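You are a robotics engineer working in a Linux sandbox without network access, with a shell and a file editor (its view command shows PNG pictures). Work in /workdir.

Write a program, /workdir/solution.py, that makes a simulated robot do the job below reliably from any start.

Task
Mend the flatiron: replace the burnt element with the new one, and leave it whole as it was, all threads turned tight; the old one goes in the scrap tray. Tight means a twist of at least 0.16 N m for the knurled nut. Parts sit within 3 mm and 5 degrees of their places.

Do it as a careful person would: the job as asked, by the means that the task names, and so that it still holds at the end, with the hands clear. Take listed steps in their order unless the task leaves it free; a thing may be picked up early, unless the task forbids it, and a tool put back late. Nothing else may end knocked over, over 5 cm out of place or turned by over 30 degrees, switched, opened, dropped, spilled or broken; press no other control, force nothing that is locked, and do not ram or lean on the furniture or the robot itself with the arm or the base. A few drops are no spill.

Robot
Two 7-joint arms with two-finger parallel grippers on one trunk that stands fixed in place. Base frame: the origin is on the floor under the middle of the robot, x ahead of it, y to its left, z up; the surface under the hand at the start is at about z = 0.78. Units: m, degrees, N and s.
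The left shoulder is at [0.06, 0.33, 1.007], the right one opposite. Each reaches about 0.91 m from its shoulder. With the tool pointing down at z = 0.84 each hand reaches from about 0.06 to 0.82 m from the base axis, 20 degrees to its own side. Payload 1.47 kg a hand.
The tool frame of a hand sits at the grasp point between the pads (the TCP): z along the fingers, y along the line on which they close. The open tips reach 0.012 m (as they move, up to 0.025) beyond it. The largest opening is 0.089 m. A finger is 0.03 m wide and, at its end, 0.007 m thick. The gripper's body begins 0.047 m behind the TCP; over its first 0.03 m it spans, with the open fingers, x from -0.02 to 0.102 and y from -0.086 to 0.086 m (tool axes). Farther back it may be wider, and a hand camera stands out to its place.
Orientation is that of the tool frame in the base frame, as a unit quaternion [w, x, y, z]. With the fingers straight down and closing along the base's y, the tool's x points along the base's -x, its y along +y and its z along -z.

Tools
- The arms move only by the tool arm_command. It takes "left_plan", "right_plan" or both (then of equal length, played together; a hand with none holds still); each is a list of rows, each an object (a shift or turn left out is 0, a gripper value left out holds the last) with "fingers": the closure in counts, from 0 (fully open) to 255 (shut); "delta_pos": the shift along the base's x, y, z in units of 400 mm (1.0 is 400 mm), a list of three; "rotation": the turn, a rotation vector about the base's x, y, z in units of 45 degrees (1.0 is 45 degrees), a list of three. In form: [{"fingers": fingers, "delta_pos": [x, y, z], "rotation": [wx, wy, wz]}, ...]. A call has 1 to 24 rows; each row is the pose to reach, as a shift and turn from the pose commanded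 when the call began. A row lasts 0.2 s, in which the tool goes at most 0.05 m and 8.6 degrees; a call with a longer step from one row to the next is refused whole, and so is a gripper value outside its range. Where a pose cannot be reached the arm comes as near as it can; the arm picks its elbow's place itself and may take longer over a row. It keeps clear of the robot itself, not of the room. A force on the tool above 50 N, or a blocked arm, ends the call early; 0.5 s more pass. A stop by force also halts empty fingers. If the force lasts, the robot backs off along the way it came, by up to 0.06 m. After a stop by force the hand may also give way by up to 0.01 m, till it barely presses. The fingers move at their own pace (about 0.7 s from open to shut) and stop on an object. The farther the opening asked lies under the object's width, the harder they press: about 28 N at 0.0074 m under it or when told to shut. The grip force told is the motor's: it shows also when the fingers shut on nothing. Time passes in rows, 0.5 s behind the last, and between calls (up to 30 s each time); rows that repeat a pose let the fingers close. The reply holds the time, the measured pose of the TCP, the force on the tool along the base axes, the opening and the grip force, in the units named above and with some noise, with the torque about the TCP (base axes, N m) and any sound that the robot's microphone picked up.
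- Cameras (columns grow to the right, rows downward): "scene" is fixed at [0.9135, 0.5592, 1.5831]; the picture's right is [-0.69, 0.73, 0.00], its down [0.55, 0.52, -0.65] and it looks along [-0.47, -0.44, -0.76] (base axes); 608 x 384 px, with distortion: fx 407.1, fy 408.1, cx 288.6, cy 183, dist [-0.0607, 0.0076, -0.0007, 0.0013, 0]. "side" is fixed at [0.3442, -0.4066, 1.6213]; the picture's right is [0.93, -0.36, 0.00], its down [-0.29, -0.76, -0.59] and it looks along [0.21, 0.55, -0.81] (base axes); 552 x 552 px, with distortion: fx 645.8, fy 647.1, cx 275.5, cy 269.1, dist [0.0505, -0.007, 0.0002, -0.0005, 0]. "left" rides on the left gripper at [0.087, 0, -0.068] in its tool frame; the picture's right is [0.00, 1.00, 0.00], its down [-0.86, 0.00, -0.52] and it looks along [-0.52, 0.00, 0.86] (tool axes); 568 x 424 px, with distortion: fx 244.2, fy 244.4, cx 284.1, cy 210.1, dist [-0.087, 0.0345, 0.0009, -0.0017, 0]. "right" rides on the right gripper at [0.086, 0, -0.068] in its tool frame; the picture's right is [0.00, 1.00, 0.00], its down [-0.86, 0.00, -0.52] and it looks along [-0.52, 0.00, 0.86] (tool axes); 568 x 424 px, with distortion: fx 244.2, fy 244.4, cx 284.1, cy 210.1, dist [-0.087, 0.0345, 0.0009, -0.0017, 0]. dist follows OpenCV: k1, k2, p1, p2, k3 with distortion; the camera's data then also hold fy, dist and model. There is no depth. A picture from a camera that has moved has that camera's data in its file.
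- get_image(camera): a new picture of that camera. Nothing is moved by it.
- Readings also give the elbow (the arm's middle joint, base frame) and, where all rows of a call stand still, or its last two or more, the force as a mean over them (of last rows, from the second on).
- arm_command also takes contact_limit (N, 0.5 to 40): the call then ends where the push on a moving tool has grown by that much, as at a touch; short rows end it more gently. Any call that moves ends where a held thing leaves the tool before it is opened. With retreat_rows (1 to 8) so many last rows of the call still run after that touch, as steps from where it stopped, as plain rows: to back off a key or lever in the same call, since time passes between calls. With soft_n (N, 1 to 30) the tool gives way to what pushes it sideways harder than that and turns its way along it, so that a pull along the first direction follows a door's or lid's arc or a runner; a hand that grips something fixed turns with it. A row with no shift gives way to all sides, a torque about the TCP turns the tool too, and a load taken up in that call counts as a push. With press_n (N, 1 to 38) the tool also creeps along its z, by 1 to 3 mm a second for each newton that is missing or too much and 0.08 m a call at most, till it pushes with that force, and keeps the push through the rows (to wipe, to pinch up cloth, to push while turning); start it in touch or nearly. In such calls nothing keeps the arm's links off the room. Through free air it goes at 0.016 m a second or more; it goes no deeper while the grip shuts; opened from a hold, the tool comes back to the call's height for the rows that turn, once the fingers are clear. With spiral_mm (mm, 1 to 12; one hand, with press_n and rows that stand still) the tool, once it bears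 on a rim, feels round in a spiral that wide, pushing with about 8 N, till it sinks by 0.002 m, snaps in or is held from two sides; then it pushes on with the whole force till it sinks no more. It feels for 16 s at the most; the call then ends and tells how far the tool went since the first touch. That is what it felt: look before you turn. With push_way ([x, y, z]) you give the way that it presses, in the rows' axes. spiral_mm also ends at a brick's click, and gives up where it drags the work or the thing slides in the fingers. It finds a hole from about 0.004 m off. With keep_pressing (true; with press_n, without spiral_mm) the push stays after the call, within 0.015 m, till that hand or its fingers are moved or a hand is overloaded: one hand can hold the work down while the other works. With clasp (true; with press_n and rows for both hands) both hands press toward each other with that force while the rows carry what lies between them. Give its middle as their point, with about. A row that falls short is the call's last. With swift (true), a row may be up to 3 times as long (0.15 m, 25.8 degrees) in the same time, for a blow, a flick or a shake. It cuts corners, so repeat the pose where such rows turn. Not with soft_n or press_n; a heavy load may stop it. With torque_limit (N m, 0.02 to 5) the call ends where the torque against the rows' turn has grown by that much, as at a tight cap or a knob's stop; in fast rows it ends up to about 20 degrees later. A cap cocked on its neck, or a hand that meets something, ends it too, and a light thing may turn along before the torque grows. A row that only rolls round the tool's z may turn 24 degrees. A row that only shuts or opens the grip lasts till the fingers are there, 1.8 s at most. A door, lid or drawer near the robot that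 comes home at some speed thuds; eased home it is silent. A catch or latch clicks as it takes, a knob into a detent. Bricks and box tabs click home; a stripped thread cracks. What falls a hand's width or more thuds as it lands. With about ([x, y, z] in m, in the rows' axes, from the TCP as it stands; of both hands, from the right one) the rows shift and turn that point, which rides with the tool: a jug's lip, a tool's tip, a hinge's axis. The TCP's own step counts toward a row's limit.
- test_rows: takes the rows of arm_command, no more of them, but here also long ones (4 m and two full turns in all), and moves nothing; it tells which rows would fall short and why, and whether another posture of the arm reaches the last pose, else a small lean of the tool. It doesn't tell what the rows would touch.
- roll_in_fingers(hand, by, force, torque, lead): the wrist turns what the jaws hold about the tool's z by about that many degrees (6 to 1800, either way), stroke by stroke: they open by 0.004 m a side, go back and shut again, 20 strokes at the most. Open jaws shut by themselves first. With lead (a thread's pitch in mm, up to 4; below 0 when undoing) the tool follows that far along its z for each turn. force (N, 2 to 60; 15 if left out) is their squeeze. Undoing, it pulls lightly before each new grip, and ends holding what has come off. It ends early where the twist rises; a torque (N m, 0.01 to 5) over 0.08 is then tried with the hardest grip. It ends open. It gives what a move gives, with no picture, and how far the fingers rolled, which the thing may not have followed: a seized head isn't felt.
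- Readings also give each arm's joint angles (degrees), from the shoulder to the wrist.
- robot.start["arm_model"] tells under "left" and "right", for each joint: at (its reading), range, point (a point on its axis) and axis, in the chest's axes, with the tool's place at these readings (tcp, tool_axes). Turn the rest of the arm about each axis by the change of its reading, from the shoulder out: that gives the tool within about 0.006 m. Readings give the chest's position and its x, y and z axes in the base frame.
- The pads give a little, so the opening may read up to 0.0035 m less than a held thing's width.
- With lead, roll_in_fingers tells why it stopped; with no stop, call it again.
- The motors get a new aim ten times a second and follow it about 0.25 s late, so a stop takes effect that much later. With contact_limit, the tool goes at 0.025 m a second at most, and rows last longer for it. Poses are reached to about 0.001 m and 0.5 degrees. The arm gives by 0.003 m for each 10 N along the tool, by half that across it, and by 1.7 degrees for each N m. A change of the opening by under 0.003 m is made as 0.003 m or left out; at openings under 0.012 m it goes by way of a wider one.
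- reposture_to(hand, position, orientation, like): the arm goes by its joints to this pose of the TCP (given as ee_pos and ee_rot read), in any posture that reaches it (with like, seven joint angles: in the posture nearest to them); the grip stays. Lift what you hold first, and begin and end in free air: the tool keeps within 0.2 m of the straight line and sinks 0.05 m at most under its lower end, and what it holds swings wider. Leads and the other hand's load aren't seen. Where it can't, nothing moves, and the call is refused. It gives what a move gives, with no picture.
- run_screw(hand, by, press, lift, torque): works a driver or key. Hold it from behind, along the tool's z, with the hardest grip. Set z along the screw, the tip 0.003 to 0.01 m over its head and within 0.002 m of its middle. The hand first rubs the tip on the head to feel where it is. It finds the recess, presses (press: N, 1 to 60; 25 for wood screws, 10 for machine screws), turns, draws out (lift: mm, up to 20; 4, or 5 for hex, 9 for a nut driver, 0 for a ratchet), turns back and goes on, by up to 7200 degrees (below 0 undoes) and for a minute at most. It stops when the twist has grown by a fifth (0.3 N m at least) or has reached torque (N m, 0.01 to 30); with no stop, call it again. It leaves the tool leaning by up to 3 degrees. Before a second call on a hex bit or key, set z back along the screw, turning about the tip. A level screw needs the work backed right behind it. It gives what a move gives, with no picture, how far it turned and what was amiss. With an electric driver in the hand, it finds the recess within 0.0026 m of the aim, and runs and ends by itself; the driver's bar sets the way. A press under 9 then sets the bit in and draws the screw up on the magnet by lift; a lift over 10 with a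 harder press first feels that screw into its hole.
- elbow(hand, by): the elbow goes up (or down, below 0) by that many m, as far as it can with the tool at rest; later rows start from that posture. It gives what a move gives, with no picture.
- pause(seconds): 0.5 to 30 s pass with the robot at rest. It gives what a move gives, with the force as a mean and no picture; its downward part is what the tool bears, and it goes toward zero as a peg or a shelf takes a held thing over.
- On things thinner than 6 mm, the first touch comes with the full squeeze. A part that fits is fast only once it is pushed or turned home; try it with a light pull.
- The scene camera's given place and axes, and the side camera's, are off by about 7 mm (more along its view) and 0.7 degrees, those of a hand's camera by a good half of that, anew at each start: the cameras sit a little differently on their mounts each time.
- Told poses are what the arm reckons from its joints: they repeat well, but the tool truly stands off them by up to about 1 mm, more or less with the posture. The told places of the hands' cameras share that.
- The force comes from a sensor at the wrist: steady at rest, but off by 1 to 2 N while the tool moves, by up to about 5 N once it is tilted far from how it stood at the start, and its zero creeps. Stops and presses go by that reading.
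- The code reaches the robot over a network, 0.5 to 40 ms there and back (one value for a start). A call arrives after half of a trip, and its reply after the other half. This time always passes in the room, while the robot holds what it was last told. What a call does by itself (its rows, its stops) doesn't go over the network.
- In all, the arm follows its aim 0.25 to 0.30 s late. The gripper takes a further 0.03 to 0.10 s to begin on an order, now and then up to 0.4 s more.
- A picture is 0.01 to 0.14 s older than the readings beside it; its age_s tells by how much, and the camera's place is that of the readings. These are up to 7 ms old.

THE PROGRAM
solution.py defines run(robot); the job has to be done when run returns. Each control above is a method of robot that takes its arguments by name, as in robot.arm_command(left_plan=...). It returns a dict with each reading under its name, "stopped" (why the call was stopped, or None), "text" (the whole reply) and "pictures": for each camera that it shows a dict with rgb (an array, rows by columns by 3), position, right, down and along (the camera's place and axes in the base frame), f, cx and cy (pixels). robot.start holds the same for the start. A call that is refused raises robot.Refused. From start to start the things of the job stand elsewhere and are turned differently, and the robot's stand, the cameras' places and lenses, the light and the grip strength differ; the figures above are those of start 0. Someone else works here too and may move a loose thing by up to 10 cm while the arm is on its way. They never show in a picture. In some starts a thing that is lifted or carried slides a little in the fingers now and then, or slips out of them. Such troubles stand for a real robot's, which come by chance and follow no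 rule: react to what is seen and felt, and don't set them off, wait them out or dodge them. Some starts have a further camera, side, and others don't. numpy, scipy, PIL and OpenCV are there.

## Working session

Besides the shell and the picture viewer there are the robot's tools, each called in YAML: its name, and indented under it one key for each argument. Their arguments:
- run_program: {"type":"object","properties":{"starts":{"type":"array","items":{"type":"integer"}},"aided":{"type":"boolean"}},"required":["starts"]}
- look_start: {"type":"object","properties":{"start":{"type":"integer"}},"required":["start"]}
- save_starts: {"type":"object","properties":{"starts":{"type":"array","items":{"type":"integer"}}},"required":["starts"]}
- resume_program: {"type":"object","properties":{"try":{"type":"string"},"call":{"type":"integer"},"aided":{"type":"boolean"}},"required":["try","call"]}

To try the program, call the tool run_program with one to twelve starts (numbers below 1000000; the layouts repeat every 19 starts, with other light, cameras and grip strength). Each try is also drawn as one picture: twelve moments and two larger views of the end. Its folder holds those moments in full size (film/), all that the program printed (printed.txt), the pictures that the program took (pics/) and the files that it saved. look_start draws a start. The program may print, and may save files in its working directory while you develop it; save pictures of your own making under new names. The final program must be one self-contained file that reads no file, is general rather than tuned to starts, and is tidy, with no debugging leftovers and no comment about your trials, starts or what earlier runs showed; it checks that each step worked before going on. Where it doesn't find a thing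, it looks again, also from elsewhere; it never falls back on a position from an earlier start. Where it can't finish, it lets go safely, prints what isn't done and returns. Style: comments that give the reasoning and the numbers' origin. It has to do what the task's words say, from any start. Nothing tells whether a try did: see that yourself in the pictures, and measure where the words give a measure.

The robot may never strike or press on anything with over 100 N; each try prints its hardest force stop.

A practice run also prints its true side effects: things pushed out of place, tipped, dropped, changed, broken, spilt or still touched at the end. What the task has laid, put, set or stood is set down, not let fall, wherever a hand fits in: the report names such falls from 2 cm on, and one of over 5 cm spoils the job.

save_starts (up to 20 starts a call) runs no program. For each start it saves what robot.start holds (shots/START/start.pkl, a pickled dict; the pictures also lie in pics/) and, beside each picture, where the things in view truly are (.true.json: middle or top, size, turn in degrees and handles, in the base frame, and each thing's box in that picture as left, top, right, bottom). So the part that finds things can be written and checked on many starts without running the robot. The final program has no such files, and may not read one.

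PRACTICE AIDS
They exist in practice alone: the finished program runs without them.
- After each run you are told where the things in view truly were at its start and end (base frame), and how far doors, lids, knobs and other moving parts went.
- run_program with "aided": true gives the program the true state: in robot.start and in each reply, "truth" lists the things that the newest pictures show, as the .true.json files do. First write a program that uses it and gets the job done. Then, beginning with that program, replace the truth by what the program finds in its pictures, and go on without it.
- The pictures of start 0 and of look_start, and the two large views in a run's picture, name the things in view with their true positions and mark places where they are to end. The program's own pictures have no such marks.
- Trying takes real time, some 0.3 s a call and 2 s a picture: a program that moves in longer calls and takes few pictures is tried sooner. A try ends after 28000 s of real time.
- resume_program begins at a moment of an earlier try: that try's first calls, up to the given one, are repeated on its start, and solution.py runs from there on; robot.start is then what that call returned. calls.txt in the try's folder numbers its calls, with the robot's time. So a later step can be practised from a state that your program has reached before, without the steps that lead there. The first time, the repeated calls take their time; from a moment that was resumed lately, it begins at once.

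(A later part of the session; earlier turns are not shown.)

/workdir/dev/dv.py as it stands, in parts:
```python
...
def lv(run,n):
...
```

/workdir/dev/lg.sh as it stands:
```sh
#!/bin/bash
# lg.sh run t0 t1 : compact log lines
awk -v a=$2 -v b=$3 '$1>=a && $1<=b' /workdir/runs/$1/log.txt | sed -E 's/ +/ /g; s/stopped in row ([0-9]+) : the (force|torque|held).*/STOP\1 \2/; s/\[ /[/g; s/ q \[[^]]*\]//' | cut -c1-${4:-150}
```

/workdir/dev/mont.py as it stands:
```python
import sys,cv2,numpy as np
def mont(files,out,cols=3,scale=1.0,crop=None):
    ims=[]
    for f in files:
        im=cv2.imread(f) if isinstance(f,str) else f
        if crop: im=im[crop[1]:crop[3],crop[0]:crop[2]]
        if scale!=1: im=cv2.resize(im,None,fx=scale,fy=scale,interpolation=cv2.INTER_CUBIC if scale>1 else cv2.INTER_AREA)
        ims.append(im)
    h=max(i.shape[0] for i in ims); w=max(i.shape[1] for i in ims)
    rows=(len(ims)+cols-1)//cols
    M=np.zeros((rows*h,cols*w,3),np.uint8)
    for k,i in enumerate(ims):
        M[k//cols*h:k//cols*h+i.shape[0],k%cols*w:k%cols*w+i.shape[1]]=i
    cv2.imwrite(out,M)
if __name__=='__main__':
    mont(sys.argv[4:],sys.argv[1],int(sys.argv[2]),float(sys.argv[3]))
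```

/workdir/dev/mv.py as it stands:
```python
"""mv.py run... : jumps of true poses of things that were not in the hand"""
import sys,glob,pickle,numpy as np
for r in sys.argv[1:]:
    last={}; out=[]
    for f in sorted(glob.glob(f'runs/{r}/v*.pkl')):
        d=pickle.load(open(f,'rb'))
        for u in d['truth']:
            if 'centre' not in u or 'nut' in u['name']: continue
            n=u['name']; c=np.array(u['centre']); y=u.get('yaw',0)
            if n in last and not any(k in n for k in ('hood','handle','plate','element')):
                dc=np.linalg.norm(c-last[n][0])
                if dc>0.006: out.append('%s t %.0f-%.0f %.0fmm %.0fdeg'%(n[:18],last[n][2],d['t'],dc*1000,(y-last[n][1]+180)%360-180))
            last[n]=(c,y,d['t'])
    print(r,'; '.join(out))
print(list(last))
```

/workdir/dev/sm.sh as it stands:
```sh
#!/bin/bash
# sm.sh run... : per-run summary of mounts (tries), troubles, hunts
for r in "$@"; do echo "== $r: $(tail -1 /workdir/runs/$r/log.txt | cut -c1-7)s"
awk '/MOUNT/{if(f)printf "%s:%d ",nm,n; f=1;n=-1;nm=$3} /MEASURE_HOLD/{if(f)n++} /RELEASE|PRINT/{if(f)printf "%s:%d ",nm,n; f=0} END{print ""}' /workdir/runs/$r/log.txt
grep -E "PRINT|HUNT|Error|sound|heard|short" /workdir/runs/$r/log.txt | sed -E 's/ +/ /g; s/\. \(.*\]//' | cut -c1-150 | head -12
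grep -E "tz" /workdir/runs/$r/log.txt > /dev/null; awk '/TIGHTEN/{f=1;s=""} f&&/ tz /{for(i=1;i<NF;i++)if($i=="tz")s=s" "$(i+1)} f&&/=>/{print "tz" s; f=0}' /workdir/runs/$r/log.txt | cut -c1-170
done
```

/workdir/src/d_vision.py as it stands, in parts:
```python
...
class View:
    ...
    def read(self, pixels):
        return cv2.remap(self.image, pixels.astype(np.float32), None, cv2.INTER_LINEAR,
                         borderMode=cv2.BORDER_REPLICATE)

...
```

```bash
cd /workdir; cp -r src dev/src_017; dev/sm.sh 017_start{2,5,6,3,4,8,9,11}; python3 dev/mv.py 017_start{2,5,6,3,4,8,9,11}; t=$(grep "PRINT handle" runs/017_start6/log.txt | awk '{print int($1)}'); dev/lg.sh 017_start6 $((t-14)) $((t+25)) | grep -v -E "look|MEASURE"
```

```text
== 017_start2:  915.6 s
new:1 pressure:1 hood:1 handle:1 nut:1 nut:1 
 911.9 PRINT The flatiron is mended, and the burnt element is in the scrap tray.
tz 0.02 0.09 0.01 0.2 0.39
tz 0.0 0.11 0.12 0.07 0.05 0.16 0.18 0.25
== 017_start5:  873.9 s
new:1 pressure:1 hood:2 handle:1 nut:1 nut:1 
 870.1 PRINT The flatiron is mended, and the burnt element is in the scrap tray.
tz 0.0 0.06 0.07 0.22
tz 0.01 0.14 0.09 0.07 0.13 0.15 0.17 0.2 0.25
== 017_start6:  947.5 s
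new:1 pressure:1 hood:1 handle:1 nut:1 nut:1 
 308.7 PRINT handle: it slipped out of the fingers
 943.7 PRINT The flatiron is mended, and the burnt element is in the scrap tray.
tz 0.0 0.1 0.02 0.19 0.38
tz 0.01 0.1 0.0 0.15 0.17 0.14 0.2 0.24
== 017_start3:  847.5 s
new:1 pressure:1 hood:1 handle:1 nut:1 nut:1 
 843.9 PRINT The flatiron is mended, and the burnt element is in the scrap tray.
tz 0.0 0.13 0.06 0.09 0.29
tz -0.01 0.17 0.15 0.12 0.07 0.14 0.21
== 017_start4:  864.2 s
new:1 pressure:1 hood:1 handle:1 nut:1 nut:3 
 860.8 PRINT The flatiron is mended, and the burnt element is in the scrap tray.
tz 0.01 0.07 0.05 0.23
tz 0.0 0.09 -0.01 0.18 0.22
== 017_start8:  845.9 s
new:1 pressure:1 hood:1 handle:1 nut:1 nut:1 
 842.7 PRINT The flatiron is mended, and the burnt element is in the scrap tray.
tz -0.01 0.08 0.03 0.12 0.2
tz -0.02 0.12 0.11 0.13 0.21
== 017_start9:  883.2 s
new:1 pressure:1 hood:1 handle:1 nut:1 nut:1 
 879.9 PRINT The flatiron is mended, and the burnt element is in the scrap tray.
tz 0.02 0.14 0.14 0.15 0.16 0.1 0.03 0.19 0.19 0.23
tz 0.02 0.06 0.11 0.21 0.24
== 017_start11:  830.1 s
new:1 pressure:1 hood:1 handle:1 nut:1 nut:1 
 826.8 PRINT The flatiron is mended, and the burnt element is in the scrap tray.
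tz 0.0 0.09 0.0 0.17 0.21
tz 0.0 0.18 0.22
017_start2 flatiron base t 71-87 18mm 0deg
017_start5 
017_start6 flatiron base t 98-114 19mm 0deg
017_start3 
017_start4 
017_start8 
017_start9 
017_start11 
['flatiron base', 'new element', 'chrome hood', 'red flatiron handle', 'element rest', 'plastic cup', 'grey silicone mat', 'flatiron leaflet', 'scrap tray', 'measuring jug', 'pressure plate', 'burnt element']
 294.5 . (667.6 510.0 949.8 | -99.8 0.0 0.0) lag [-0.3 0.1 -0.2] F [0.3 0.3 0.9] tz 0.01 op 54.7 0.0 
 295.5 . (667.5 510.1 950.0 | -99.8 0.0 0.0) lag [-0.4 0.2 -0. ] F [0.6 0.4 1. ] tz 0.0 op 54.7 0.1 
 295.5 FIT nut [20] g1 score 0.75 tone 0.88 seen 87 (667.4 509.3 780.6 | -99.8 -0.2 0.0) ERR [0.4 0.3 0.6] yaw 153.2 tilt 0
 295.5 FIT nut [20] g1 score 0.74 tone 0.88 seen 87 (667.5 509.6 780.0 | -99.8 0.0 0.0) ERR [0.5 0.6 0. ] yaw 153.2 tilt 0
 295.5 TRANSFER handle
 295.5 RELEASE
 295.5 FIND handle
 297.3 . (667.1 510.0 984.8 | -99.8 0.0 0.2) lag [-0.8 0.1 -0.2] F [0.3 0.4 0.5] tz 0.0 op 54.7 0.3 
 298.7 . (694.2 138.3 984.6 | -100.2 0.1 0.1) lag [-0.9 -1.3 -0.4] F [0.1 0.6 0.1] tz -0.01 op 54.7 0.0 
 299.9 . (695.0 139.3 949.9 | -100.2 -0.2 0.0) lag [-0.1 -0.3 -0.1] F [0.4 0.3 0.8] tz -0.01 op 54.7 0.0 
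 300.9 . (695.0 139.3 949.9 | -100.2 -0.2 0.0) lag [-0.1 -0.3 -0.1] F [0.3 0.1 0.7] tz -0.01 op 54.7 0.1 
 300.9 FIT iron [21] g1 score 0.62 tone 0.57 seen 379 (695.2 139.9 783.9 | -100.5 0.0 0.0) ERR [0.5 0.6 -0.1] yaw -0.5 tilt 0
 300.9 PICK handle
 300.9 GRASP handle
 304.8 . (695.2 139.5 891.3 | -100.7 -0.1 -0.1) lag [-0. -0.4 -0.6] F [0.3 0.1 0.7] tz 0.0 op 54.7 0.1 
 306.1 . (695.1 139.5 891.4 | -100.7 -0.1 -0.1) lag [-0.1 -0.4 -0.5] F [0.1 -0.1 0.6] tz 0.0 op 24.0 27.8 
 308.7 . (695.3 140.0 945.9 | -100.7 -0.1 0.1) lag [0.1 0.1 -50.1] F [0.2 0.1 0.9] tz -0.02 op 0.0 22.7 STOP11 held
 308.7 PRINT handle: it slipped out of the fingers
 308.7 RELEASE
 310.2 . (695.3 140.0 945.8 | -100.7 -0.1 -0.1) lag [0. 0. -0.1] F [0.4 0.2 0.8] tz -0.01 op 55.3 0.1 
 311.2 . (695.3 140.1 949.7 | -100.7 -0.1 -0.1) lag [0. 0.1 -0.3] F [0.2 0. 0.4] tz 0.0 op 55.3 0.1 
 311.2 RELEASE
 311.2 FIND handle
 312.2 . (695.4 140.1 949.7 | -100.7 -0.1 -0.1) lag [0.1 0.1 -0.3] F [0.4 0. 0.3] tz 0.0 op 55.3 0.0 
 312.2 FIT handle [22] g1 score 0.61 tone 0.54 seen 217 (695.6 138.8 818.2 | -100.5 0.0 -0.1) ERR [0.4 0.1 0.2] yaw -0.5 tilt 0
 312.2 PICK handle
 313.8 . (695.8 139.1 949.6 | -100.7 -0.1 -0.1) lag [0.1 0.4 -0.4] F [0.1 0.5 0.8] tz 0.0 op 55.3 0.0 
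 313.8 GRASP handle
 316.9 . (695.8 139.1 892.1 | -100.7 -0.1 -0.1) lag [0.1 0.4 -0.1] F [0.1 0.4 0.7] tz 0.01 op 55.3 0.0 
 318.2 . (695.7 139.2 892.2 | -100.7 -0.1 -0.1) lag [-0. 0.5 0. ] F [-0.3 0.7 0.5] tz 0.02 op 24.0 28.1 
 323.2 . (695.9 138.7 996.0 | -100.7 -0.1 -0.1) lag [0.2 -0. 0. ] F [0.3 0.6 -0.6] tz 0.0 op 24.0 27.6 
 323.2 PARK handle
 324.7 . (614.6 158.1 995.7 | -100.2 -0.1 -0.2) lag [-0.4 0.6 -0.3] F [0.7 0.3 -0.8] tz 0.01 op 24.0 27.9 
 325.8 . (614.9 158.0 995.7 | -100.2 -0.1 -0.2) lag [-0.1 0.5 -0.3] F [0.6 0.2 -0.6] tz 0.0 op 24.0 27.6 
 325.8 FIT handle [23] g1 score 0.64 tone 0.37 seen 210 (614.6 157.4 922.7 | -99.9 0.2 -0.2) ERR [0.4 -0.3 0.7] yaw 0.1 tilt 0
 325.8 => hold - nominal (0.5 0.1 1.0 | 0.3 0.2 -0.1) cpu 0.7
 325.8 LAY
 331.8 . (615.2 158.3 877.8 | -100.2 -0.1 -0.2) lag [0.2 0.1 0.1] F [0.7 0.5 -0.5] tz 0.01 op 24.0 27.6 
```

run_program:
  starts: [190,191,197,200,202,203,204,205,206,207,208,211]
  aided: true

```text
start 190: the program ran to its end; ended at 835 s after 452 calls; force stops 0; side effects: none; picture: runs/018_start190/film.png
truly, at the start (base frame, m): flatiron base middle [0.539, 0.17, 0.843], turned -91.0 degrees; new element middle [0.489, 0.404, 0.8], turned 176.0 degrees; chrome hood middle [0.539, 0.17, 0.812], turned -91.0 degrees; red flatiron handle middle [0.54, 0.189, 0.853], turned -91.0 degrees; knurled nut middle [0.54, 0.23, 0.894], turned -91.0 degrees; knurled nut middle [0.538, 0.13, 0.894], turned -91.0 degrees; scrap top [0.537, -0.113, 0.784], turned -91.0 degrees; scrap tray middle [0.537, -0.113, 0.791], turned -91.0 degrees; grey silicone mat middle [0.539, 0.17, 0.782], turned -91.0 degrees; element rest middle [0.553, 0.438, 0.788], turned -65.0 degrees
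truly, at the end (base frame, m): flatiron base middle [0.539, 0.171, 0.843], turned -91.0 degrees; new element middle [0.54, 0.172, 0.8], turned -91.0 degrees; chrome hood middle [0.54, 0.17, 0.812], turned -92.0 degrees; red flatiron handle middle [0.54, 0.19, 0.853], turned -92.0 degrees; knurled nut middle [0.558, 0.286, 0.79], turned 150.0 degrees; knurled nut middle [0.608, 0.316, 0.786], turned 122.0 degrees; burnt element middle [0.537, -0.122, 0.792], turned -91.0 degrees; scrap top [0.537, -0.113, 0.784], turned -91.0 degrees; element rest middle [0.553, 0.438, 0.788], turned -65.0 degrees; grey silicone mat middle [0.539, 0.17, 0.782], turned -91.0 degrees
nut: it slipped out of the fingers
nut: the fingers did not get round it
nut: the fingers did not get round it
nut: the fingers did not get round it
nut: the fingers did not get round it
nut: the fingers did not get round it
nut: the fingers did not get round it
nut: the fingers did not get round it
nut: the fingers did not get round it
Stopped: the nut could not be put in its place. Not done: screwing a nut on, screwing a nut on.
end t 834.8 pictures 67

start 191: the program ran to its end; ended at 871 s after 435 calls; force stops 0; side effects: none; picture: runs/018_start191/film.png
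truly, at the start (base frame, m): flatiron base middle [0.667, 0.179, 0.843], turned -81.0 degrees; new element middle [0.609, 0.426, 0.801], turned 139.0 degrees; chrome hood middle [0.667, 0.179, 0.812], turned -81.0 degrees; red flatiron handle middle [0.664, 0.198, 0.853], turned -81.0 degrees; knurled nut middle [0.657, 0.238, 0.894], turned -81.0 degrees; knurled nut middle [0.674, 0.139, 0.894], turned -81.0 degrees; scrap top [0.628, -0.099, 0.784], turned -80.0 degrees; scrap tray middle [0.628, -0.099, 0.791], turned -80.0 degrees
truly, at the end (base frame, m): flatiron base middle [0.667, 0.18, 0.843], turned -81.0 degrees; new element middle [0.667, 0.18, 0.8], turned -81.0 degrees; chrome hood middle [0.668, 0.179, 0.812], turned -81.0 degrees; red flatiron handle middle [0.665, 0.199, 0.853], turned -81.0 degrees; knurled nut middle [0.658, 0.238, 0.894], turned 106.0 degrees; knurled nut middle [0.674, 0.14, 0.894], turned 108.0 degrees; burnt element middle [0.63, -0.109, 0.792], turned -80.0 degrees; scrap top [0.628, -0.099, 0.784], turned -80.0 degrees; element rest middle [0.666, 0.492, 0.788], turned -87.0 degrees
truly, parts that move: large fibre router front antenna turns from 4 (shut) to 95 (open) degrees: 4.4 at the start, 4.4 to 4.4 on the way, 4.4 at the end
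The flatiron is mended, and the burnt element is in the scrap tray.
end t 870.6 pictures 58

start 197: the program ran to its end; ended at 853 s after 434 calls; force stops 0; side effects: none; picture: runs/018_start197/film.png
truly, at the start (base frame, m): flatiron base middle [0.611, 0.102, 0.843], turned -74.0 degrees; new element middle [0.651, 0.438, 0.8], turned 149.0 degrees; chrome hood middle [0.611, 0.102, 0.812], turned -74.0 degrees; red flatiron handle middle [0.606, 0.12, 0.853], turned -74.0 degrees; knurled nut middle [0.595, 0.159, 0.894], turned -74.0 degrees; knurled nut middle [0.623, 0.063, 0.894], turned -74.0 degrees; scrap top [0.641, -0.238, 0.784], turned -85.0 degrees; grey silicone mat middle [0.611, 0.102, 0.782], turned -74.0 degrees; element rest middle [0.7, 0.416, 0.788], turned -90.0 degrees
truly, at the end (base frame, m): flatiron base middle [0.611, 0.103, 0.843], turned -74.0 degrees; new element middle [0.61, 0.103, 0.8], turned -74.0 degrees; chrome hood middle [0.611, 0.102, 0.812], turned -74.0 degrees; red flatiron handle middle [0.606, 0.121, 0.853], turned -74.0 degrees; knurled nut middle [0.594, 0.16, 0.894], turned 125.0 degrees; knurled nut middle [0.622, 0.064, 0.894], turned 139.0 degrees; burnt element middle [0.642, -0.244, 0.792], turned -84.0 degrees; scrap top [0.641, -0.238, 0.784], turned -85.0 degrees; element rest middle [0.7, 0.416, 0.788], turned -90.0 degrees
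The flatiron is mended, and the burnt element is in the scrap tray.
end t 852.9 pictures 58

start 200: the program ran to its end; ended at 116 s after 49 calls; force stops 0; side effects: none; picture: runs/018_start200/film.png
truly, at the start (base frame, m): flatiron base middle [0.707, 0.108, 0.843], turned -78.0 degrees; new element middle [0.697, 0.428, 0.804], turned 152.0 degrees; chrome hood middle [0.707, 0.108, 0.812], turned -78.0 degrees; red flatiron handle middle [0.703, 0.127, 0.853], turned -78.0 degrees; knurled nut middle [0.694, 0.167, 0.894], turned -78.0 degrees; knurled nut middle [0.715, 0.069, 0.894], turned -78.0 degrees; scrap top [0.746, -0.197, 0.784], turned -85.0 degrees
truly, at the end (base frame, m): flatiron base middle [0.707, 0.108, 0.843], turned -78.0 degrees; new element middle [0.697, 0.428, 0.804], turned 152.0 degrees; chrome hood middle [0.707, 0.108, 0.812], turned -78.0 degrees; red flatiron handle middle [0.703, 0.127, 0.853], turned -78.0 degrees; knurled nut middle [0.694, 0.167, 0.894], turned -78.0 degrees; knurled nut middle [0.715, 0.069, 0.894], turned -78.0 degrees; scrap top [0.746, -0.197, 0.784], turned -85.0 degrees
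Stopped: the iron was not found. Not done: finding the things, taking off the nut, taking off the nut, taking off the handle, taking off the hood, taking off the pressure plate, scrapping the burnt element, fitting the new element, fitting the pressure plate, fitting the hood, fitting the handle, screwing a nut on, screwing a nut on.
end t 115.5 pictures 15

start 202: the program ran to its end; ended at 877 s after 454 calls; force stops 0; side effects: none; picture: runs/018_start202/film.png
truly, at the start (base frame, m): flatiron base middle [0.584, 0.15, 0.843], turned -97.0 degrees; new element middle [0.602, 0.522, 0.804], turned 59.0 degrees; chrome hood middle [0.584, 0.15, 0.812], turned -97.0 degrees; red flatiron handle middle [0.587, 0.169, 0.853], turned -97.0 degrees; knurled nut middle [0.592, 0.209, 0.894], turned -97.0 degrees; knurled nut middle [0.579, 0.11, 0.894], turned -97.0 degrees; scrap top [0.578, -0.128, 0.784], turned -90.0 degrees; element rest middle [0.619, 0.449, 0.788], turned -98.0 degrees; grey silicone mat middle [0.584, 0.15, 0.782], turned -97.0 degrees; scrap tray middle [0.578, -0.128, 0.791], turned -90.0 degrees
truly, at the end (base frame, m): flatiron base middle [0.588, 0.148, 0.843], turned -92.0 degrees; new element middle [0.589, 0.148, 0.8], turned -92.0 degrees; chrome hood middle [0.588, 0.147, 0.812], turned -92.0 degrees; red flatiron handle middle [0.589, 0.167, 0.853], turned -92.0 degrees; knurled nut middle [0.59, 0.207, 0.894], turned 90.0 degrees; knurled nut middle [0.586, 0.107, 0.894], turned 97.0 degrees; burnt element middle [0.577, -0.136, 0.792], turned -90.0 degrees; scrap top [0.578, -0.128, 0.784], turned -90.0 degrees; element rest middle [0.619, 0.449, 0.788], turned -98.0 degrees; grey silicone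 mat middle [0.585, 0.15, 0.782], turned -97.0 degrees
truly, parts that move: large fibre router front antenna turns from 4 (shut) to 95 (open) degrees: 4.4 at the start, 4.4 to 4.4 on the way, 4.4 at the end; bit case lid turns from 0 (shut) to 165 (open) degrees: -0 at the start, -0 to -0 on the way, -0 at the end
nut: it slipped out of the fingers
The flatiron is mended, and the burnt element is in the scrap tray.
end t 876.8 pictures 60

start 203: the program ran to its end; ended at 1108 s after 465 calls; force stops 0; side effects: none; picture: runs/018_start203/film.png
truly, at the start (base frame, m): flatiron base middle [0.59, 0.087, 0.843], turned -96.0 degrees; new element middle [0.565, 0.359, 0.802], turned 103.0 degrees; chrome hood middle [0.59, 0.087, 0.812], turned -96.0 degrees; red flatiron handle middle [0.592, 0.106, 0.853], turned -96.0 degrees; knurled nut middle [0.596, 0.146, 0.894], turned -96.0 degrees; knurled nut middle [0.586, 0.047, 0.894], turned -96.0 degrees; scrap top [0.572, -0.211, 0.784], turned -76.0 degrees; scrap tray middle [0.572, -0.211, 0.791], turned -76.0 degrees
truly, at the end (base frame, m): flatiron base middle [0.59, 0.087, 0.843], turned -96.0 degrees; new element middle [0.565, 0.359, 0.802], turned 103.0 degrees; pressure plate middle [0.589, 0.079, 0.805], turned -96.0 degrees; chrome hood middle [0.478, 0.441, 0.8], turned -100.0 degrees; red flatiron handle middle [0.474, 0.039, 0.815], turned -100.0 degrees; knurled nut middle [0.503, -0.068, 0.786], turned 123.0 degrees; knurled nut middle [0.66, 0.232, 0.786], turned 124.0 degrees; burnt element middle [0.59, 0.088, 0.8], turned -96.0 degrees; scrap top [0.572, -0.211, 0.784], turned -76.0 degrees; element rest middle [0.619, 0.357, 0.788], turned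 -80.0 degrees
hood: the hood could not be made out
hood: the hood could not be made out
hood: the hood could not be made out
hood: the hood could not be made out
hood: the hood could not be made out
hood: the hood could not be made out
hood: the hood could not be made out
hood: the hood could not be made out
Stopped: the hood could not be put in its place. Not done: taking off the hood, taking off the pressure plate, scrapping the burnt element, fitting the new element, fitting the pressure plate, fitting the hood, fitting the handle, screwing a nut on, screwing a nut on.
end t 1108.1 pictures 115

start 204: the program ran to its end; ended at 841 s after 435 calls; force stops 0; side effects: none; picture: runs/018_start204/film.png
truly, at the start (base frame, m): flatiron base middle [0.572, 0.194, 0.843], turned -93.0 degrees; new element middle [0.567, 0.517, 0.798], turned -154.0 degrees; chrome hood middle [0.572, 0.194, 0.812], turned -93.0 degrees; red flatiron handle middle [0.573, 0.213, 0.853], turned -93.0 degrees; knurled nut middle [0.575, 0.253, 0.894], turned -93.0 degrees; knurled nut middle [0.57, 0.153, 0.894], turned -93.0 degrees; scrap top [0.579, -0.135, 0.784], turned -92.0 degrees; scrap tray middle [0.579, -0.135, 0.791], turned -92.0 degrees; grey silicone mat middle [0.572, 0.194, 0.782], turned -93.0 degrees
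truly, at the end (base frame, m): flatiron base middle [0.572, 0.194, 0.843], turned -94.0 degrees; new element middle [0.573, 0.195, 0.8], turned -93.0 degrees; chrome hood middle [0.572, 0.194, 0.812], turned -94.0 degrees; red flatiron handle middle [0.574, 0.214, 0.853], turned -94.0 degrees; knurled nut middle [0.576, 0.254, 0.894], turned 77.0 degrees; knurled nut middle [0.569, 0.154, 0.894], turned 92.0 degrees; burnt element middle [0.58, -0.144, 0.792], turned -92.0 degrees; scrap top [0.579, -0.135, 0.784], turned -92.0 degrees; grey silicone mat middle [0.572, 0.194, 0.782], turned -93.0 degrees; element rest middle [0.66, 0.452, 0.788], turned -89.0 degrees
truly, parts that move: large fibre router front antenna turns from 4 (shut) to 95 (open) degrees: 4.4 at the start, 4.4 to 4.4 on the way, 4.4 at the end; bit case lid turns from 0 (shut) to 165 (open) degrees: -0 at the start, -0 to -0 on the way, -0 at the end
The flatiron is mended, and the burnt element is in the scrap tray.
end t 841.3 pictures 59

start 205: the program ran to its end; ended at 854 s after 437 calls; force stops 0; side effects: none; picture: runs/018_start205/film.png
truly, at the start (base frame, m): flatiron base middle [0.663, 0.079, 0.843], turned -80.0 degrees; new element middle [0.663, 0.438, 0.804], turned 98.0 degrees; chrome hood middle [0.663, 0.079, 0.812], turned -80.0 degrees; red flatiron handle middle [0.66, 0.097, 0.853], turned -80.0 degrees; knurled nut middle [0.654, 0.137, 0.894], turned -80.0 degrees; knurled nut middle [0.67, 0.039, 0.894], turned -80.0 degrees; scrap top [0.652, -0.202, 0.784], turned -87.0 degrees; grey silicone mat middle [0.664, 0.079, 0.782], turned -80.0 degrees; scrap tray middle [0.652, -0.202, 0.791], turned -87.0 degrees
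truly, at the end (base frame, m): flatiron base middle [0.663, 0.079, 0.843], turned -80.0 degrees; new element middle [0.663, 0.08, 0.8], turned -80.0 degrees; chrome hood middle [0.664, 0.079, 0.812], turned -80.0 degrees; red flatiron handle middle [0.66, 0.098, 0.853], turned -80.0 degrees; knurled nut middle [0.653, 0.138, 0.894], turned 108.0 degrees; knurled nut middle [0.67, 0.039, 0.894], turned 126.0 degrees; burnt element middle [0.654, -0.206, 0.792], turned -87.0 degrees; scrap top [0.652, -0.203, 0.784], turned -87.0 degrees; element rest middle [0.719, 0.377, 0.788], turned -61.0 degrees
handle: it slipped out of the fingers
The flatiron is mended, and the burnt element is in the scrap tray.
end t 853.8 pictures 59

start 206: the program ran to its end; ended at 877 s after 453 calls; force stops 0; side effects: none; picture: runs/018_start206/film.png
truly, at the start (base frame, m): flatiron base middle [0.503, 0.144, 0.843], turned -97.0 degrees; new element middle [0.556, 0.356, 0.802], turned -27.0 degrees; chrome hood middle [0.503, 0.144, 0.812], turned -97.0 degrees; red flatiron handle middle [0.505, 0.163, 0.853], turned -97.0 degrees; knurled nut middle [0.51, 0.203, 0.894], turned -97.0 degrees; knurled nut middle [0.498, 0.103, 0.894], turned -97.0 degrees; scrap top [0.517, -0.143, 0.784], turned -98.0 degrees; scrap tray middle [0.517, -0.143, 0.791], turned -98.0 degrees; grey silicone mat middle [0.503, 0.144, 0.782], turned -97.0 degrees
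truly, at the end (base frame, m): flatiron base middle [0.503, 0.145, 0.843], turned -97.0 degrees; new element middle [0.504, 0.145, 0.8], turned -97.0 degrees; chrome hood middle [0.504, 0.144, 0.812], turned -97.0 degrees; red flatiron handle middle [0.506, 0.164, 0.853], turned -97.0 degrees; knurled nut middle [0.51, 0.204, 0.894], turned 80.0 degrees; knurled nut middle [0.498, 0.104, 0.894], turned 94.0 degrees; burnt element middle [0.517, -0.153, 0.792], turned -98.0 degrees; scrap top [0.517, -0.143, 0.784], turned -98.0 degrees; element rest middle [0.581, 0.42, 0.788], turned -94.0 degrees; grey silicone mat middle [0.503, 0.144, 0.782], turned -97.0 degrees
truly, parts that move: large fibre router front antenna turns from 4 (shut) to 95 (open) degrees: 4.4 at the start, 4.4 to 4.4 on the way, 4.4 at the end; bit case lid turns from 0 (shut) to 165 (open) degrees: -0 at the start, -0 to -0 on the way, -0 at the end
The flatiron is mended, and the burnt element is in the scrap tray.
end t 876.5 pictures 62

start 207: the program ran to its end; ended at 1071 s after 540 calls; force stops 0; side effects: none; picture: runs/018_start207/film.png
truly, at the start (base frame, m): flatiron base middle [0.683, 0.251, 0.843], turned -79.0 degrees; new element middle [0.683, 0.526, 0.803], turned 55.0 degrees; chrome hood middle [0.683, 0.251, 0.812], turned -79.0 degrees; red flatiron handle middle [0.679, 0.269, 0.853], turned -79.0 degrees; knurled nut middle [0.671, 0.309, 0.894], turned -79.0 degrees; knurled nut middle [0.691, 0.211, 0.894], turned -79.0 degrees; scrap top [0.631, -0.085, 0.784], turned -95.0 degrees; scrap tray middle [0.631, -0.085, 0.791], turned -95.0 degrees
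truly, at the end (base frame, m): flatiron base middle [0.683, 0.251, 0.843], turned -79.0 degrees; chrome hood middle [0.684, 0.252, 0.812], turned -79.0 degrees; red flatiron handle middle [0.68, 0.271, 0.853], turned -80.0 degrees; knurled nut middle [0.672, 0.31, 0.894], turned 104.0 degrees; knurled nut middle [0.691, 0.212, 0.894], turned 104.0 degrees; burnt element middle [0.63, -0.089, 0.792], turned -96.0 degrees; scrap top [0.631, -0.085, 0.784], turned -95.0 degrees; grey silicone mat middle [0.683, 0.251, 0.782], turned -79.0 degrees
pressure plate: it slipped out of the fingers
pressure plate: the fingers did not get round it
pressure plate: the fingers did not get round it
pressure plate: the fingers did not get round it
pressure plate: the fingers did not get round it
The flatiron is mended, and the burnt element is in the scrap tray.
end t 1070.9 pictures 81

start 208: the program ran to its end; ended at 920 s after 481 calls; force stops 0; side effects: none; picture: runs/018_start208/film.png
truly, at the start (base frame, m): flatiron base middle [0.602, 0.23, 0.843], turned -103.0 degrees; new element middle [0.63, 0.565, 0.804], turned 112.0 degrees; chrome hood middle [0.602, 0.23, 0.812], turned -103.0 degrees; red flatiron handle middle [0.607, 0.248, 0.853], turned -103.0 degrees; knurled nut middle [0.616, 0.288, 0.894], turned -103.0 degrees; knurled nut middle [0.593, 0.19, 0.894], turned -103.0 degrees; scrap top [0.63, -0.077, 0.784], turned -92.0 degrees; scrap tray middle [0.63, -0.077, 0.791], turned -92.0 degrees; grey silicone mat middle [0.603, 0.23, 0.782], turned -103.0 degrees
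truly, at the end (base frame, m): flatiron base middle [0.603, 0.23, 0.843], turned -104.0 degrees; new element middle [0.603, 0.231, 0.8], turned -104.0 degrees; chrome hood middle [0.603, 0.229, 0.812], turned -104.0 degrees; red flatiron handle middle [0.608, 0.249, 0.853], turned -104.0 degrees; knurled nut middle [0.617, 0.288, 0.894], turned 56.0 degrees; knurled nut middle [0.593, 0.191, 0.894], turned 64.0 degrees; burnt element middle [0.63, -0.084, 0.792], turned -92.0 degrees; scrap top [0.63, -0.077, 0.784], turned -92.0 degrees; grey silicone mat middle [0.603, 0.23, 0.782], turned -103.0 degrees; element rest middle [0.66, 0.515, 0.788], turned -71.0 degrees
truly, parts that move: bit case lid turns from 0 (shut) to 165 (open) degrees: -0 at the start, -0 to -0 on the way, -0 at the end; large fibre router front antenna turns from 4 (shut) to 95 (open) degrees: 4.4 at the start, 4.4 to 4.4 on the way, 4.4 at the end
new element: it slipped out of the fingers
The flatiron is mended, and the burnt element is in the scrap tray.
end t 920.1 pictures 64

start 211: the program ran to its end; ended at 907 s after 463 calls; force stops 0; side effects: none; picture: runs/018_start211/film.png
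truly, at the start (base frame, m): flatiron base middle [0.731, 0.202, 0.843], turned -93.0 degrees; new element middle [0.702, 0.558, 0.804], turned 164.0 degrees; chrome hood middle [0.731, 0.202, 0.812], turned -93.0 degrees; red flatiron handle middle [0.732, 0.221, 0.853], turned -93.0 degrees; knurled nut middle [0.734, 0.261, 0.894], turned -93.0 degrees; knurled nut middle [0.729, 0.161, 0.894], turned -93.0 degrees; scrap top [0.692, -0.136, 0.784], turned -76.0 degrees; element rest middle [0.705, 0.49, 0.788], turned -118.0 degrees; grey silicone mat middle [0.731, 0.202, 0.782], turned -93.0 degrees
truly, at the end (base frame, m): flatiron base middle [0.713, 0.205, 0.843], turned -92.0 degrees; new element middle [0.712, 0.206, 0.8], turned -92.0 degrees; chrome hood middle [0.713, 0.205, 0.812], turned -91.0 degrees; red flatiron handle middle [0.713, 0.225, 0.853], turned -92.0 degrees; knurled nut middle [0.715, 0.265, 0.894], turned 79.0 degrees; knurled nut middle [0.711, 0.165, 0.894], turned 84.0 degrees; burnt element middle [0.693, -0.142, 0.792], turned -76.0 degrees; scrap top [0.692, -0.136, 0.784], turned -76.0 degrees
truly, parts that move: large fibre router front antenna turns from 4 (shut) to 95 (open) degrees: 4.4 at the start, 4.4 to 4.4 on the way, 4.4 at the end
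The flatiron is mended, and the burnt element is in the scrap tray.
end t 906.9 pictures 61
```

```bash
cd /workdir; R=$(cd runs; ls -d 018_*); dev/sm.sh $R | grep -v "is mended"; python3 dev/mv.py $R
```

```text
== 018_start190:  834.8 s
new:1 pressure:1 hood:1 handle:1 
 655.5  stopped in row 4 : the held thing left the tool; the commanded pose is now the measured one heard: thud
 655.5 PRINT nut: it slipped out of the fingers
 683.7 PRINT nut: the fingers did not get round it
 702.7 PRINT nut: the fingers did not get round it
 723.5 PRINT nut: the fingers did not get round it
 745.6 PRINT nut: the fingers did not get round it
 765.7 PRINT nut: the fingers did not get round it
 787.7 PRINT nut: the fingers did not get round it
 809.4 PRINT nut: the fingers did not get round it
 830.1 PRINT nut: the fingers did not get round it
 830.1 PRINT Stopped: the nut could not be put in its place. Not done: screwing a nut on, screwing a nut on.
== 018_start191:  870.6 s
new:1 pressure:1 hood:1 handle:1 nut:1 nut:1 
tz -0.01 0.1 0.0 0.21
tz 0.0 0.15 0.3
== 018_start197:  852.9 s
new:1 pressure:1 hood:1 handle:1 nut:1 nut:1 
tz -0.01 0.09 0.08 0.07 -0.01 0.11 0.11 0.13 0.16 0.25
tz -0.01 0.13 0.18 0.23
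== 018_start200:  115.5 s

 107.2 PRINT Stopped: the iron was not found. Not done: finding the things, taking off the nut, taking off the nut, taking off the handle, taking off 
== 018_start202:  876.8 s
new:1 pressure:1 hood:2 handle:1 nut:1 nut:1 
 136.6 PRINT nut: it slipped out of the fingers
tz 0.03 0.11 0.05 0.12 0.17 0.16 0.18 0.24
tz 0.03 0.12 0.02 0.23 0.36
== 018_start203: 1108.1 s

 330.1 HUNT hood
 352.4 HUNT hood
 377.3 HUNT hood
 402.8 HUNT hood
 417.0 PRINT hood: the hood could not be made out
 429.5 HUNT hood
 455.4 HUNT hood
 481.2 HUNT hood
 507.3 HUNT hood
 520.0 PRINT hood: the hood could not be made out
 532.5 HUNT hood
 558.5 HUNT hood
== 018_start204:  841.3 s
new:1 pressure:1 hood:1 handle:1 nut:2 nut:1 
tz -0.01 0.05 0.09 0.29
tz -0.02 0.09 0.0 0.13 0.22
== 018_start205:  853.8 s
new:1 pressure:1 hood:1 handle:1 nut:1 nut:1 
 268.5 PRINT handle: it slipped out of the fingers
tz -0.02 0.29
tz -0.03 0.04 0.02 0.19
== 018_start206:  876.5 s
new:1 pressure:1 hood:1 handle:1 nut:5 nut:1 
tz 0.01 0.14 0.18 0.23
tz 0.01 0.09 0.02 0.24
== 018_start207: 1070.9 s
new:1 pressure:1 hood:3 handle:1 nut:2 nut:1 
 331.9 HUNT hood
 366.2 HUNT iron
 402.4 PRINT pressure plate: it slipped out of the fingers
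 417.1 PRINT pressure plate: the fingers did not get round it
 431.7 PRINT pressure plate: the fingers did not get round it
 446.0 PRINT pressure plate: the fingers did not get round it
 459.3 PRINT pressure plate: the fingers did not get round it
 681.1 HUNT hood
 703.4 HUNT hood
 725.3 HUNT hood
tz 0.0 0.08 0.05 0.02 0.09 0.12 0.15 0.23
tz 0.0 0.05 0.09 0.16 0.19 0.2 0.32
== 018_start208:  920.1 s
new:1 pressure:1 hood:1 handle:1 nut:1 nut:5 
 473.9 PRINT new element: it slipped out of the fingers
tz -0.01 0.15 0.19 0.14 0.1 0.03 0.14 0.18 0.25
tz 0.01 0.09 0.02 0.2 0.34
== 018_start211:  906.9 s
new:1 pressure:1 hood:1 handle:1 nut:1 nut:1 
tz -0.02 0.05 -0.02 0.22
tz -0.03 0.07 0.07 -0.01 0.08 0.09 0.12 0.15 0.19
018_start190 
018_start191 
018_start197 
018_start200 
018_start202 
018_start203 
018_start204 
018_start205 
018_start206 
018_start207 
018_start208 
018_start211 flatiron base t 70-87 18mm 0deg
['flatiron base', 'new element', 'chrome hood', 'red flatiron handle', 'element rest', 'grey silicone mat', 'flatiron leaflet', 'scrap tray', 'plastic cup', 'measuring jug', 'pressure plate', 'burnt element']
```

```bash
cd /workdir; grep -E "FIT|=>" runs/018_start200/log.txt | sed -E 's/ +/ /g' | cut -c1-170; echo; dev/lg.sh 018_start203 318 380 170 | grep -E "FIT|HUNT|FIND|LAY|=>"; grep -h "=> lens" runs/01[78]*/log.txt | sed -E 's/ +/ /g; s/iron \([^)]*\)//' | cut -c1-130
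python3 - <<'E'
exec(open('dev/dv.py').read())
ims=[cv2.cvtColor(lv(r,n).image.astype(np.uint8),cv2.COLOR_RGB2BGR) for r,n in [('018_start200',1),('018_start200',3),('018_start200',4),('018_start200',5)]]
cv2.imwrite('v/a.png',np.vstack([np.hstack(ims[:2]),np.hstack(ims[2:])]))
E
```

```text
 19.3 FIT iron [1, 2] g3 score 0.49 tone 0.50 seen 869 (702.5 123.6 781.8 | -77.3 0.0 0.0) ERR [-2.4 6.3 -2.2] yaw 0.7 tilt 0
 19.3 FIT mat [1, 2] g3 score 0.68 tone 0.67 seen 178 (706.5 114.4 776.8 | -77.6 0.0 0.0) ERR [-0.5 6.4 -3.2] yaw 0.4 tilt 0
 38.9 FIT iron [3, 4, 5] g2 score 0.40 tone 0.65 seen 1450 (705.1 118.1 784.1 | -77.9 0.0 0.0) ERR [0.1 0.8 0.1] yaw 0.1 tilt 0
 52.4 FIT iron [6, 7] g3 score 0.48 tone 0.55 seen 840 (700.6 122.2 781.8 | -77.6 0.0 0.0) ERR [-4.4 4.9 -2.2] yaw 0.4 tilt 0
 52.4 FIT mat [6, 7] g3 score 0.65 tone 0.67 seen 159 (704.9 112.6 776.7 | -77.6 0.0 0.0) ERR [-2.1 4.6 -3.3] yaw 0.4 tilt 0
 72.1 FIT iron [8, 9, 10] g2 score 0.41 tone 0.65 seen 1451 (704.9 118.0 784.1 | -78.0 0.0 0.0) ERR [-0.2 0.7 0.1] yaw -0.0 tilt 0
 86.0 FIT iron [11, 12] g3 score 0.46 tone 0.55 seen 788 (703.6 124.2 782.1 | -77.3 0.0 0.0) ERR [-1.3 7. -1.9] yaw 0.7 tilt 0
 86.0 FIT mat [11, 12] g3 score 0.67 tone 0.87 seen 134 (707.7 115.4 777.5 | -77.5 0.0 0.0) ERR [ 0.7 7.4 -2.5] yaw 0.5 tilt 0
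 107.2 FIT iron [13, 14, 15] g2 score 0.42 tone 0.64 seen 1443 (705.1 117.8 784.1 | -77.9 0.0 0.0) ERR [0.1 0.5 0.1] yaw 0.1 tilt 0

 328.1 => True cpu 0.0
 328.1 FIND hood
 330.1 FIT hood [20] g1 score 0.42 tone 0.59 seen 162 (480.2 450.5 779.2 | -100.8 0.5 -0.1) ERR [0.5 -0. -0.8] yaw -0.8 tilt 0
 330.1 FIT hood [20] g1 score 0.40 tone 0.55 seen 154 (480.3 450.1 780.0 | -101.1 0.0 0.0) ERR [0.4 -0.3 0. ] yaw -1.1 tilt 0
 330.1 FIT hood [20] g4 score 0.52 tone 0.61 seen 162 (481.7 452.3 776.0 | -100.5 1.5 1.5) ERR [1.4 1.5 -4.3] yaw -0.5 tilt 0
 330.1 FIT hood [20] g1 score 0.39 tone 0.54 seen 154 (480.3 450.2 780.0 | -100.6 0.0 0.0) ERR [0.6 -0.1 0. ] yaw -0.6 tilt 0
 330.1 HUNT hood
 341.6 FIT hood [21, 22] g4 score 0.48 tone 0.72 seen 308 (480.7 449.4 779.4 | -99.8 -0.2 0.9) ERR [0.8 -0.8 -0.5] yaw 0.2 tilt 0
 341.6 FIT hood [21, 22] g1 score 0.46 tone 0.72 seen 308 (480.2 449.5 780.0 | -99.7 0.0 0.0) ERR [0.6 -0.9 0. ] yaw 0.3 tilt 0
 352.4 FIT hood [23] g1 score 0.42 tone 0.61 seen 154 (480.3 450.0 779.5 | -101.0 0.3 -0.1) ERR [0.5 -0.4 -0.6] yaw -1.0 tilt 0
 352.4 FIT hood [23] g1 score 0.40 tone 0.57 seen 154 (480.4 449.9 780.0 | -101.1 0.0 0.0) ERR [0.5 -0.4 0. ] yaw -1.1 tilt 0
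 352.4 FIT hood [23] g4 score 0.52 tone 0.64 seen 162 (481.8 452.2 776.7 | -100.6 2.4 1.4) ERR [1.4 1.1 -3.7] yaw -0.6 tilt 0
 352.4 FIT hood [23] g1 score 0.39 tone 0.57 seen 154 (480.4 449.9 780.0 | -100.6 0.0 0.0) ERR [0.6 -0.4 0. ] yaw -0.6 tilt 0
 352.4 HUNT hood
 364.6 FIT hood [24, 25] g4 score 0.47 tone 0.75 seen 308 (481.0 449.5 779.8 | -99.7 -0.1 1.0) ERR [1. -0.7 -0.2] yaw 0.3 tilt 0
 364.6 FIT hood [24, 25] g1 score 0.46 tone 0.75 seen 308 (480.5 449.6 780.0 | -99.7 0.0 0.0) ERR [0.9 -0.8 0. ] yaw 0.3 tilt 0
 377.3 FIT hood [26] g1 score 0.40 tone 0.64 seen 154 (480.5 450.2 779.6 | -101.0 0.2 -0.1) ERR [0.7 -0.2 -0.5] yaw -1.0 tilt 0
 377.3 FIT hood [26] g1 score 0.39 tone 0.60 seen 154 (480.5 450.1 780.0 | -101.3 0.0 0.0) ERR [0.6 -0.3 0. ] yaw -1.3 tilt 0
 377.3 FIT hood [26] g4 score 0.51 tone 0.66 seen 162 (482.0 452.3 777.0 | -100.7 2.5 1.5) ERR [1.6 1.2 -3.4] yaw -0.7 tilt 0
 377.3 FIT hood [26] g1 score 0.39 tone 0.60 seen 154 (480.6 450.1 780.0 | -100.8 0.0 0.0) ERR [0.8 -0.2 0. ] yaw -0.8 tilt 0
 377.3 HUNT hood
 41.5 => lens (0.4 5.4 3.1 | -0.7 -0.2 0.2)  0.52 0.87 ERR [-0.4 0.4 0.2] yaw -0.1 tilt 0 cpu 15.6
 43.7 => lens (-2.5 0.7 9.0 | -0.3 0.1 0.4)  0.57 0.87 ERR [-0.1 0.3 0.1] yaw 0.3 tilt 0 cpu 17.4
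 40.3 => lens (-0.4 2.9 2.1 | -0.1 0.2 -0.5)  0.63 0.90 ERR [0.1 0.1 0.1] yaw 0.5 tilt 0 cpu 12.9
 41.8 => lens (2.5 -1.4 -9.6 | 0.2 -0.2 -0.3)  0.53 0.85 ERR [0.2 0.7 0.1] yaw -0.4 tilt 0 cpu 14.5
 41.3 => lens (2.2 -4.1 -7.6 | 0.1 -0.1 -0.4)  0.56 0.89 ERR [ 0.8 -0.3 0.2] yaw -0.4 tilt 0 cpu 15.3
 72.9 => lens (2.6 0.8 -4.3 | -0.1 0.2 0.0)  0.55 0.86 ERR [-0.4 0.3 0. ] yaw -0.4 tilt 0 cpu 23.3
 34.5 => lens (-1.0 -0.2 -3.5 | 0.1 0.2 0.1)  0.52 0.82 ERR [-0.2 0.3 0. ] yaw 0.2 tilt 0 cpu 12.6
 35.0 => lens (-0.2 0.7 -0.9 | -0.4 -0.1 0.0)  0.54 0.88 ERR [0.3 0.5 0.1] yaw -0.2 tilt 0 cpu 12.8
 40.4 => lens (-0.1 -3.3 -7.0 | 0.2 0.4 0.2)  0.60 0.90 ERR [-0.3 -1.1 0.3] yaw -0.4 tilt 0 cpu 12.7
 40.0 => lens (-2.0 -4.2 -3.2 | 0.1 0.4 -0.2)  0.63 0.90 ERR [0.7 1. 0.3] yaw 0.6 tilt 0 cpu 12.9
 43.9 => lens (0.3 -6.2 8.2 | 0.1 0.2 -0.5)  0.56 0.88 ERR [ 0.3 -0.9 0.1] yaw -0.0 tilt 0 cpu 16.8
 40.9 => lens (-0.2 0.1 -1.4 | -0.1 -0.1 0.4)  0.60 0.90 ERR [ 0.2 -0.4 0.1] yaw -0.4 tilt 0 cpu 13.8
 40.5 => lens (3.7 -1.4 3.9 | 0.3 -0.2 -0.5)  0.50 0.85 ERR [-0.2 -0.9 0.2] yaw 0.1 tilt 0 cpu 13.5
 40.6 => lens (-1.1 -2.1 -2.3 | 0.1 -0.2 0.1)  0.56 0.86 ERR [-0. -0.4 0.2] yaw -0.4 tilt 0 cpu 13.0
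 40.1 => lens (2.1 -2.2 1.9 | -0.0 0.1 0.2)  0.55 0.89 ERR [0.9 0.7 0.1] yaw -0.3 tilt 0 cpu 13.1
 39.5 => lens (0.9 4.2 -1.9 | -0.2 0.1 -0.1)  0.56 0.90 ERR [0. 0. 0.2] yaw 0.2 tilt 0 cpu 11.7
 40.6 => lens (1.1 -0.7 4.4 | 0.2 -0.3 -0.3)  0.49 0.84 ERR [0.4 1.1 0.2] yaw 0.4 tilt 0 cpu 14.3
 40.4 => lens (1.4 -3.5 4.2 | -0.0 0.2 -0.6)  0.64 0.92 ERR [ 0.5 -0.2 0.1] yaw -0.2 tilt 0 cpu 12.7
 41.0 => lens (-4.6 1.4 -7.3 | 0.1 -0.0 0.1)  0.51 0.84 ERR [-0.3 -0.2 0.1] yaw 0.2 tilt 0 cpu 13.5
```

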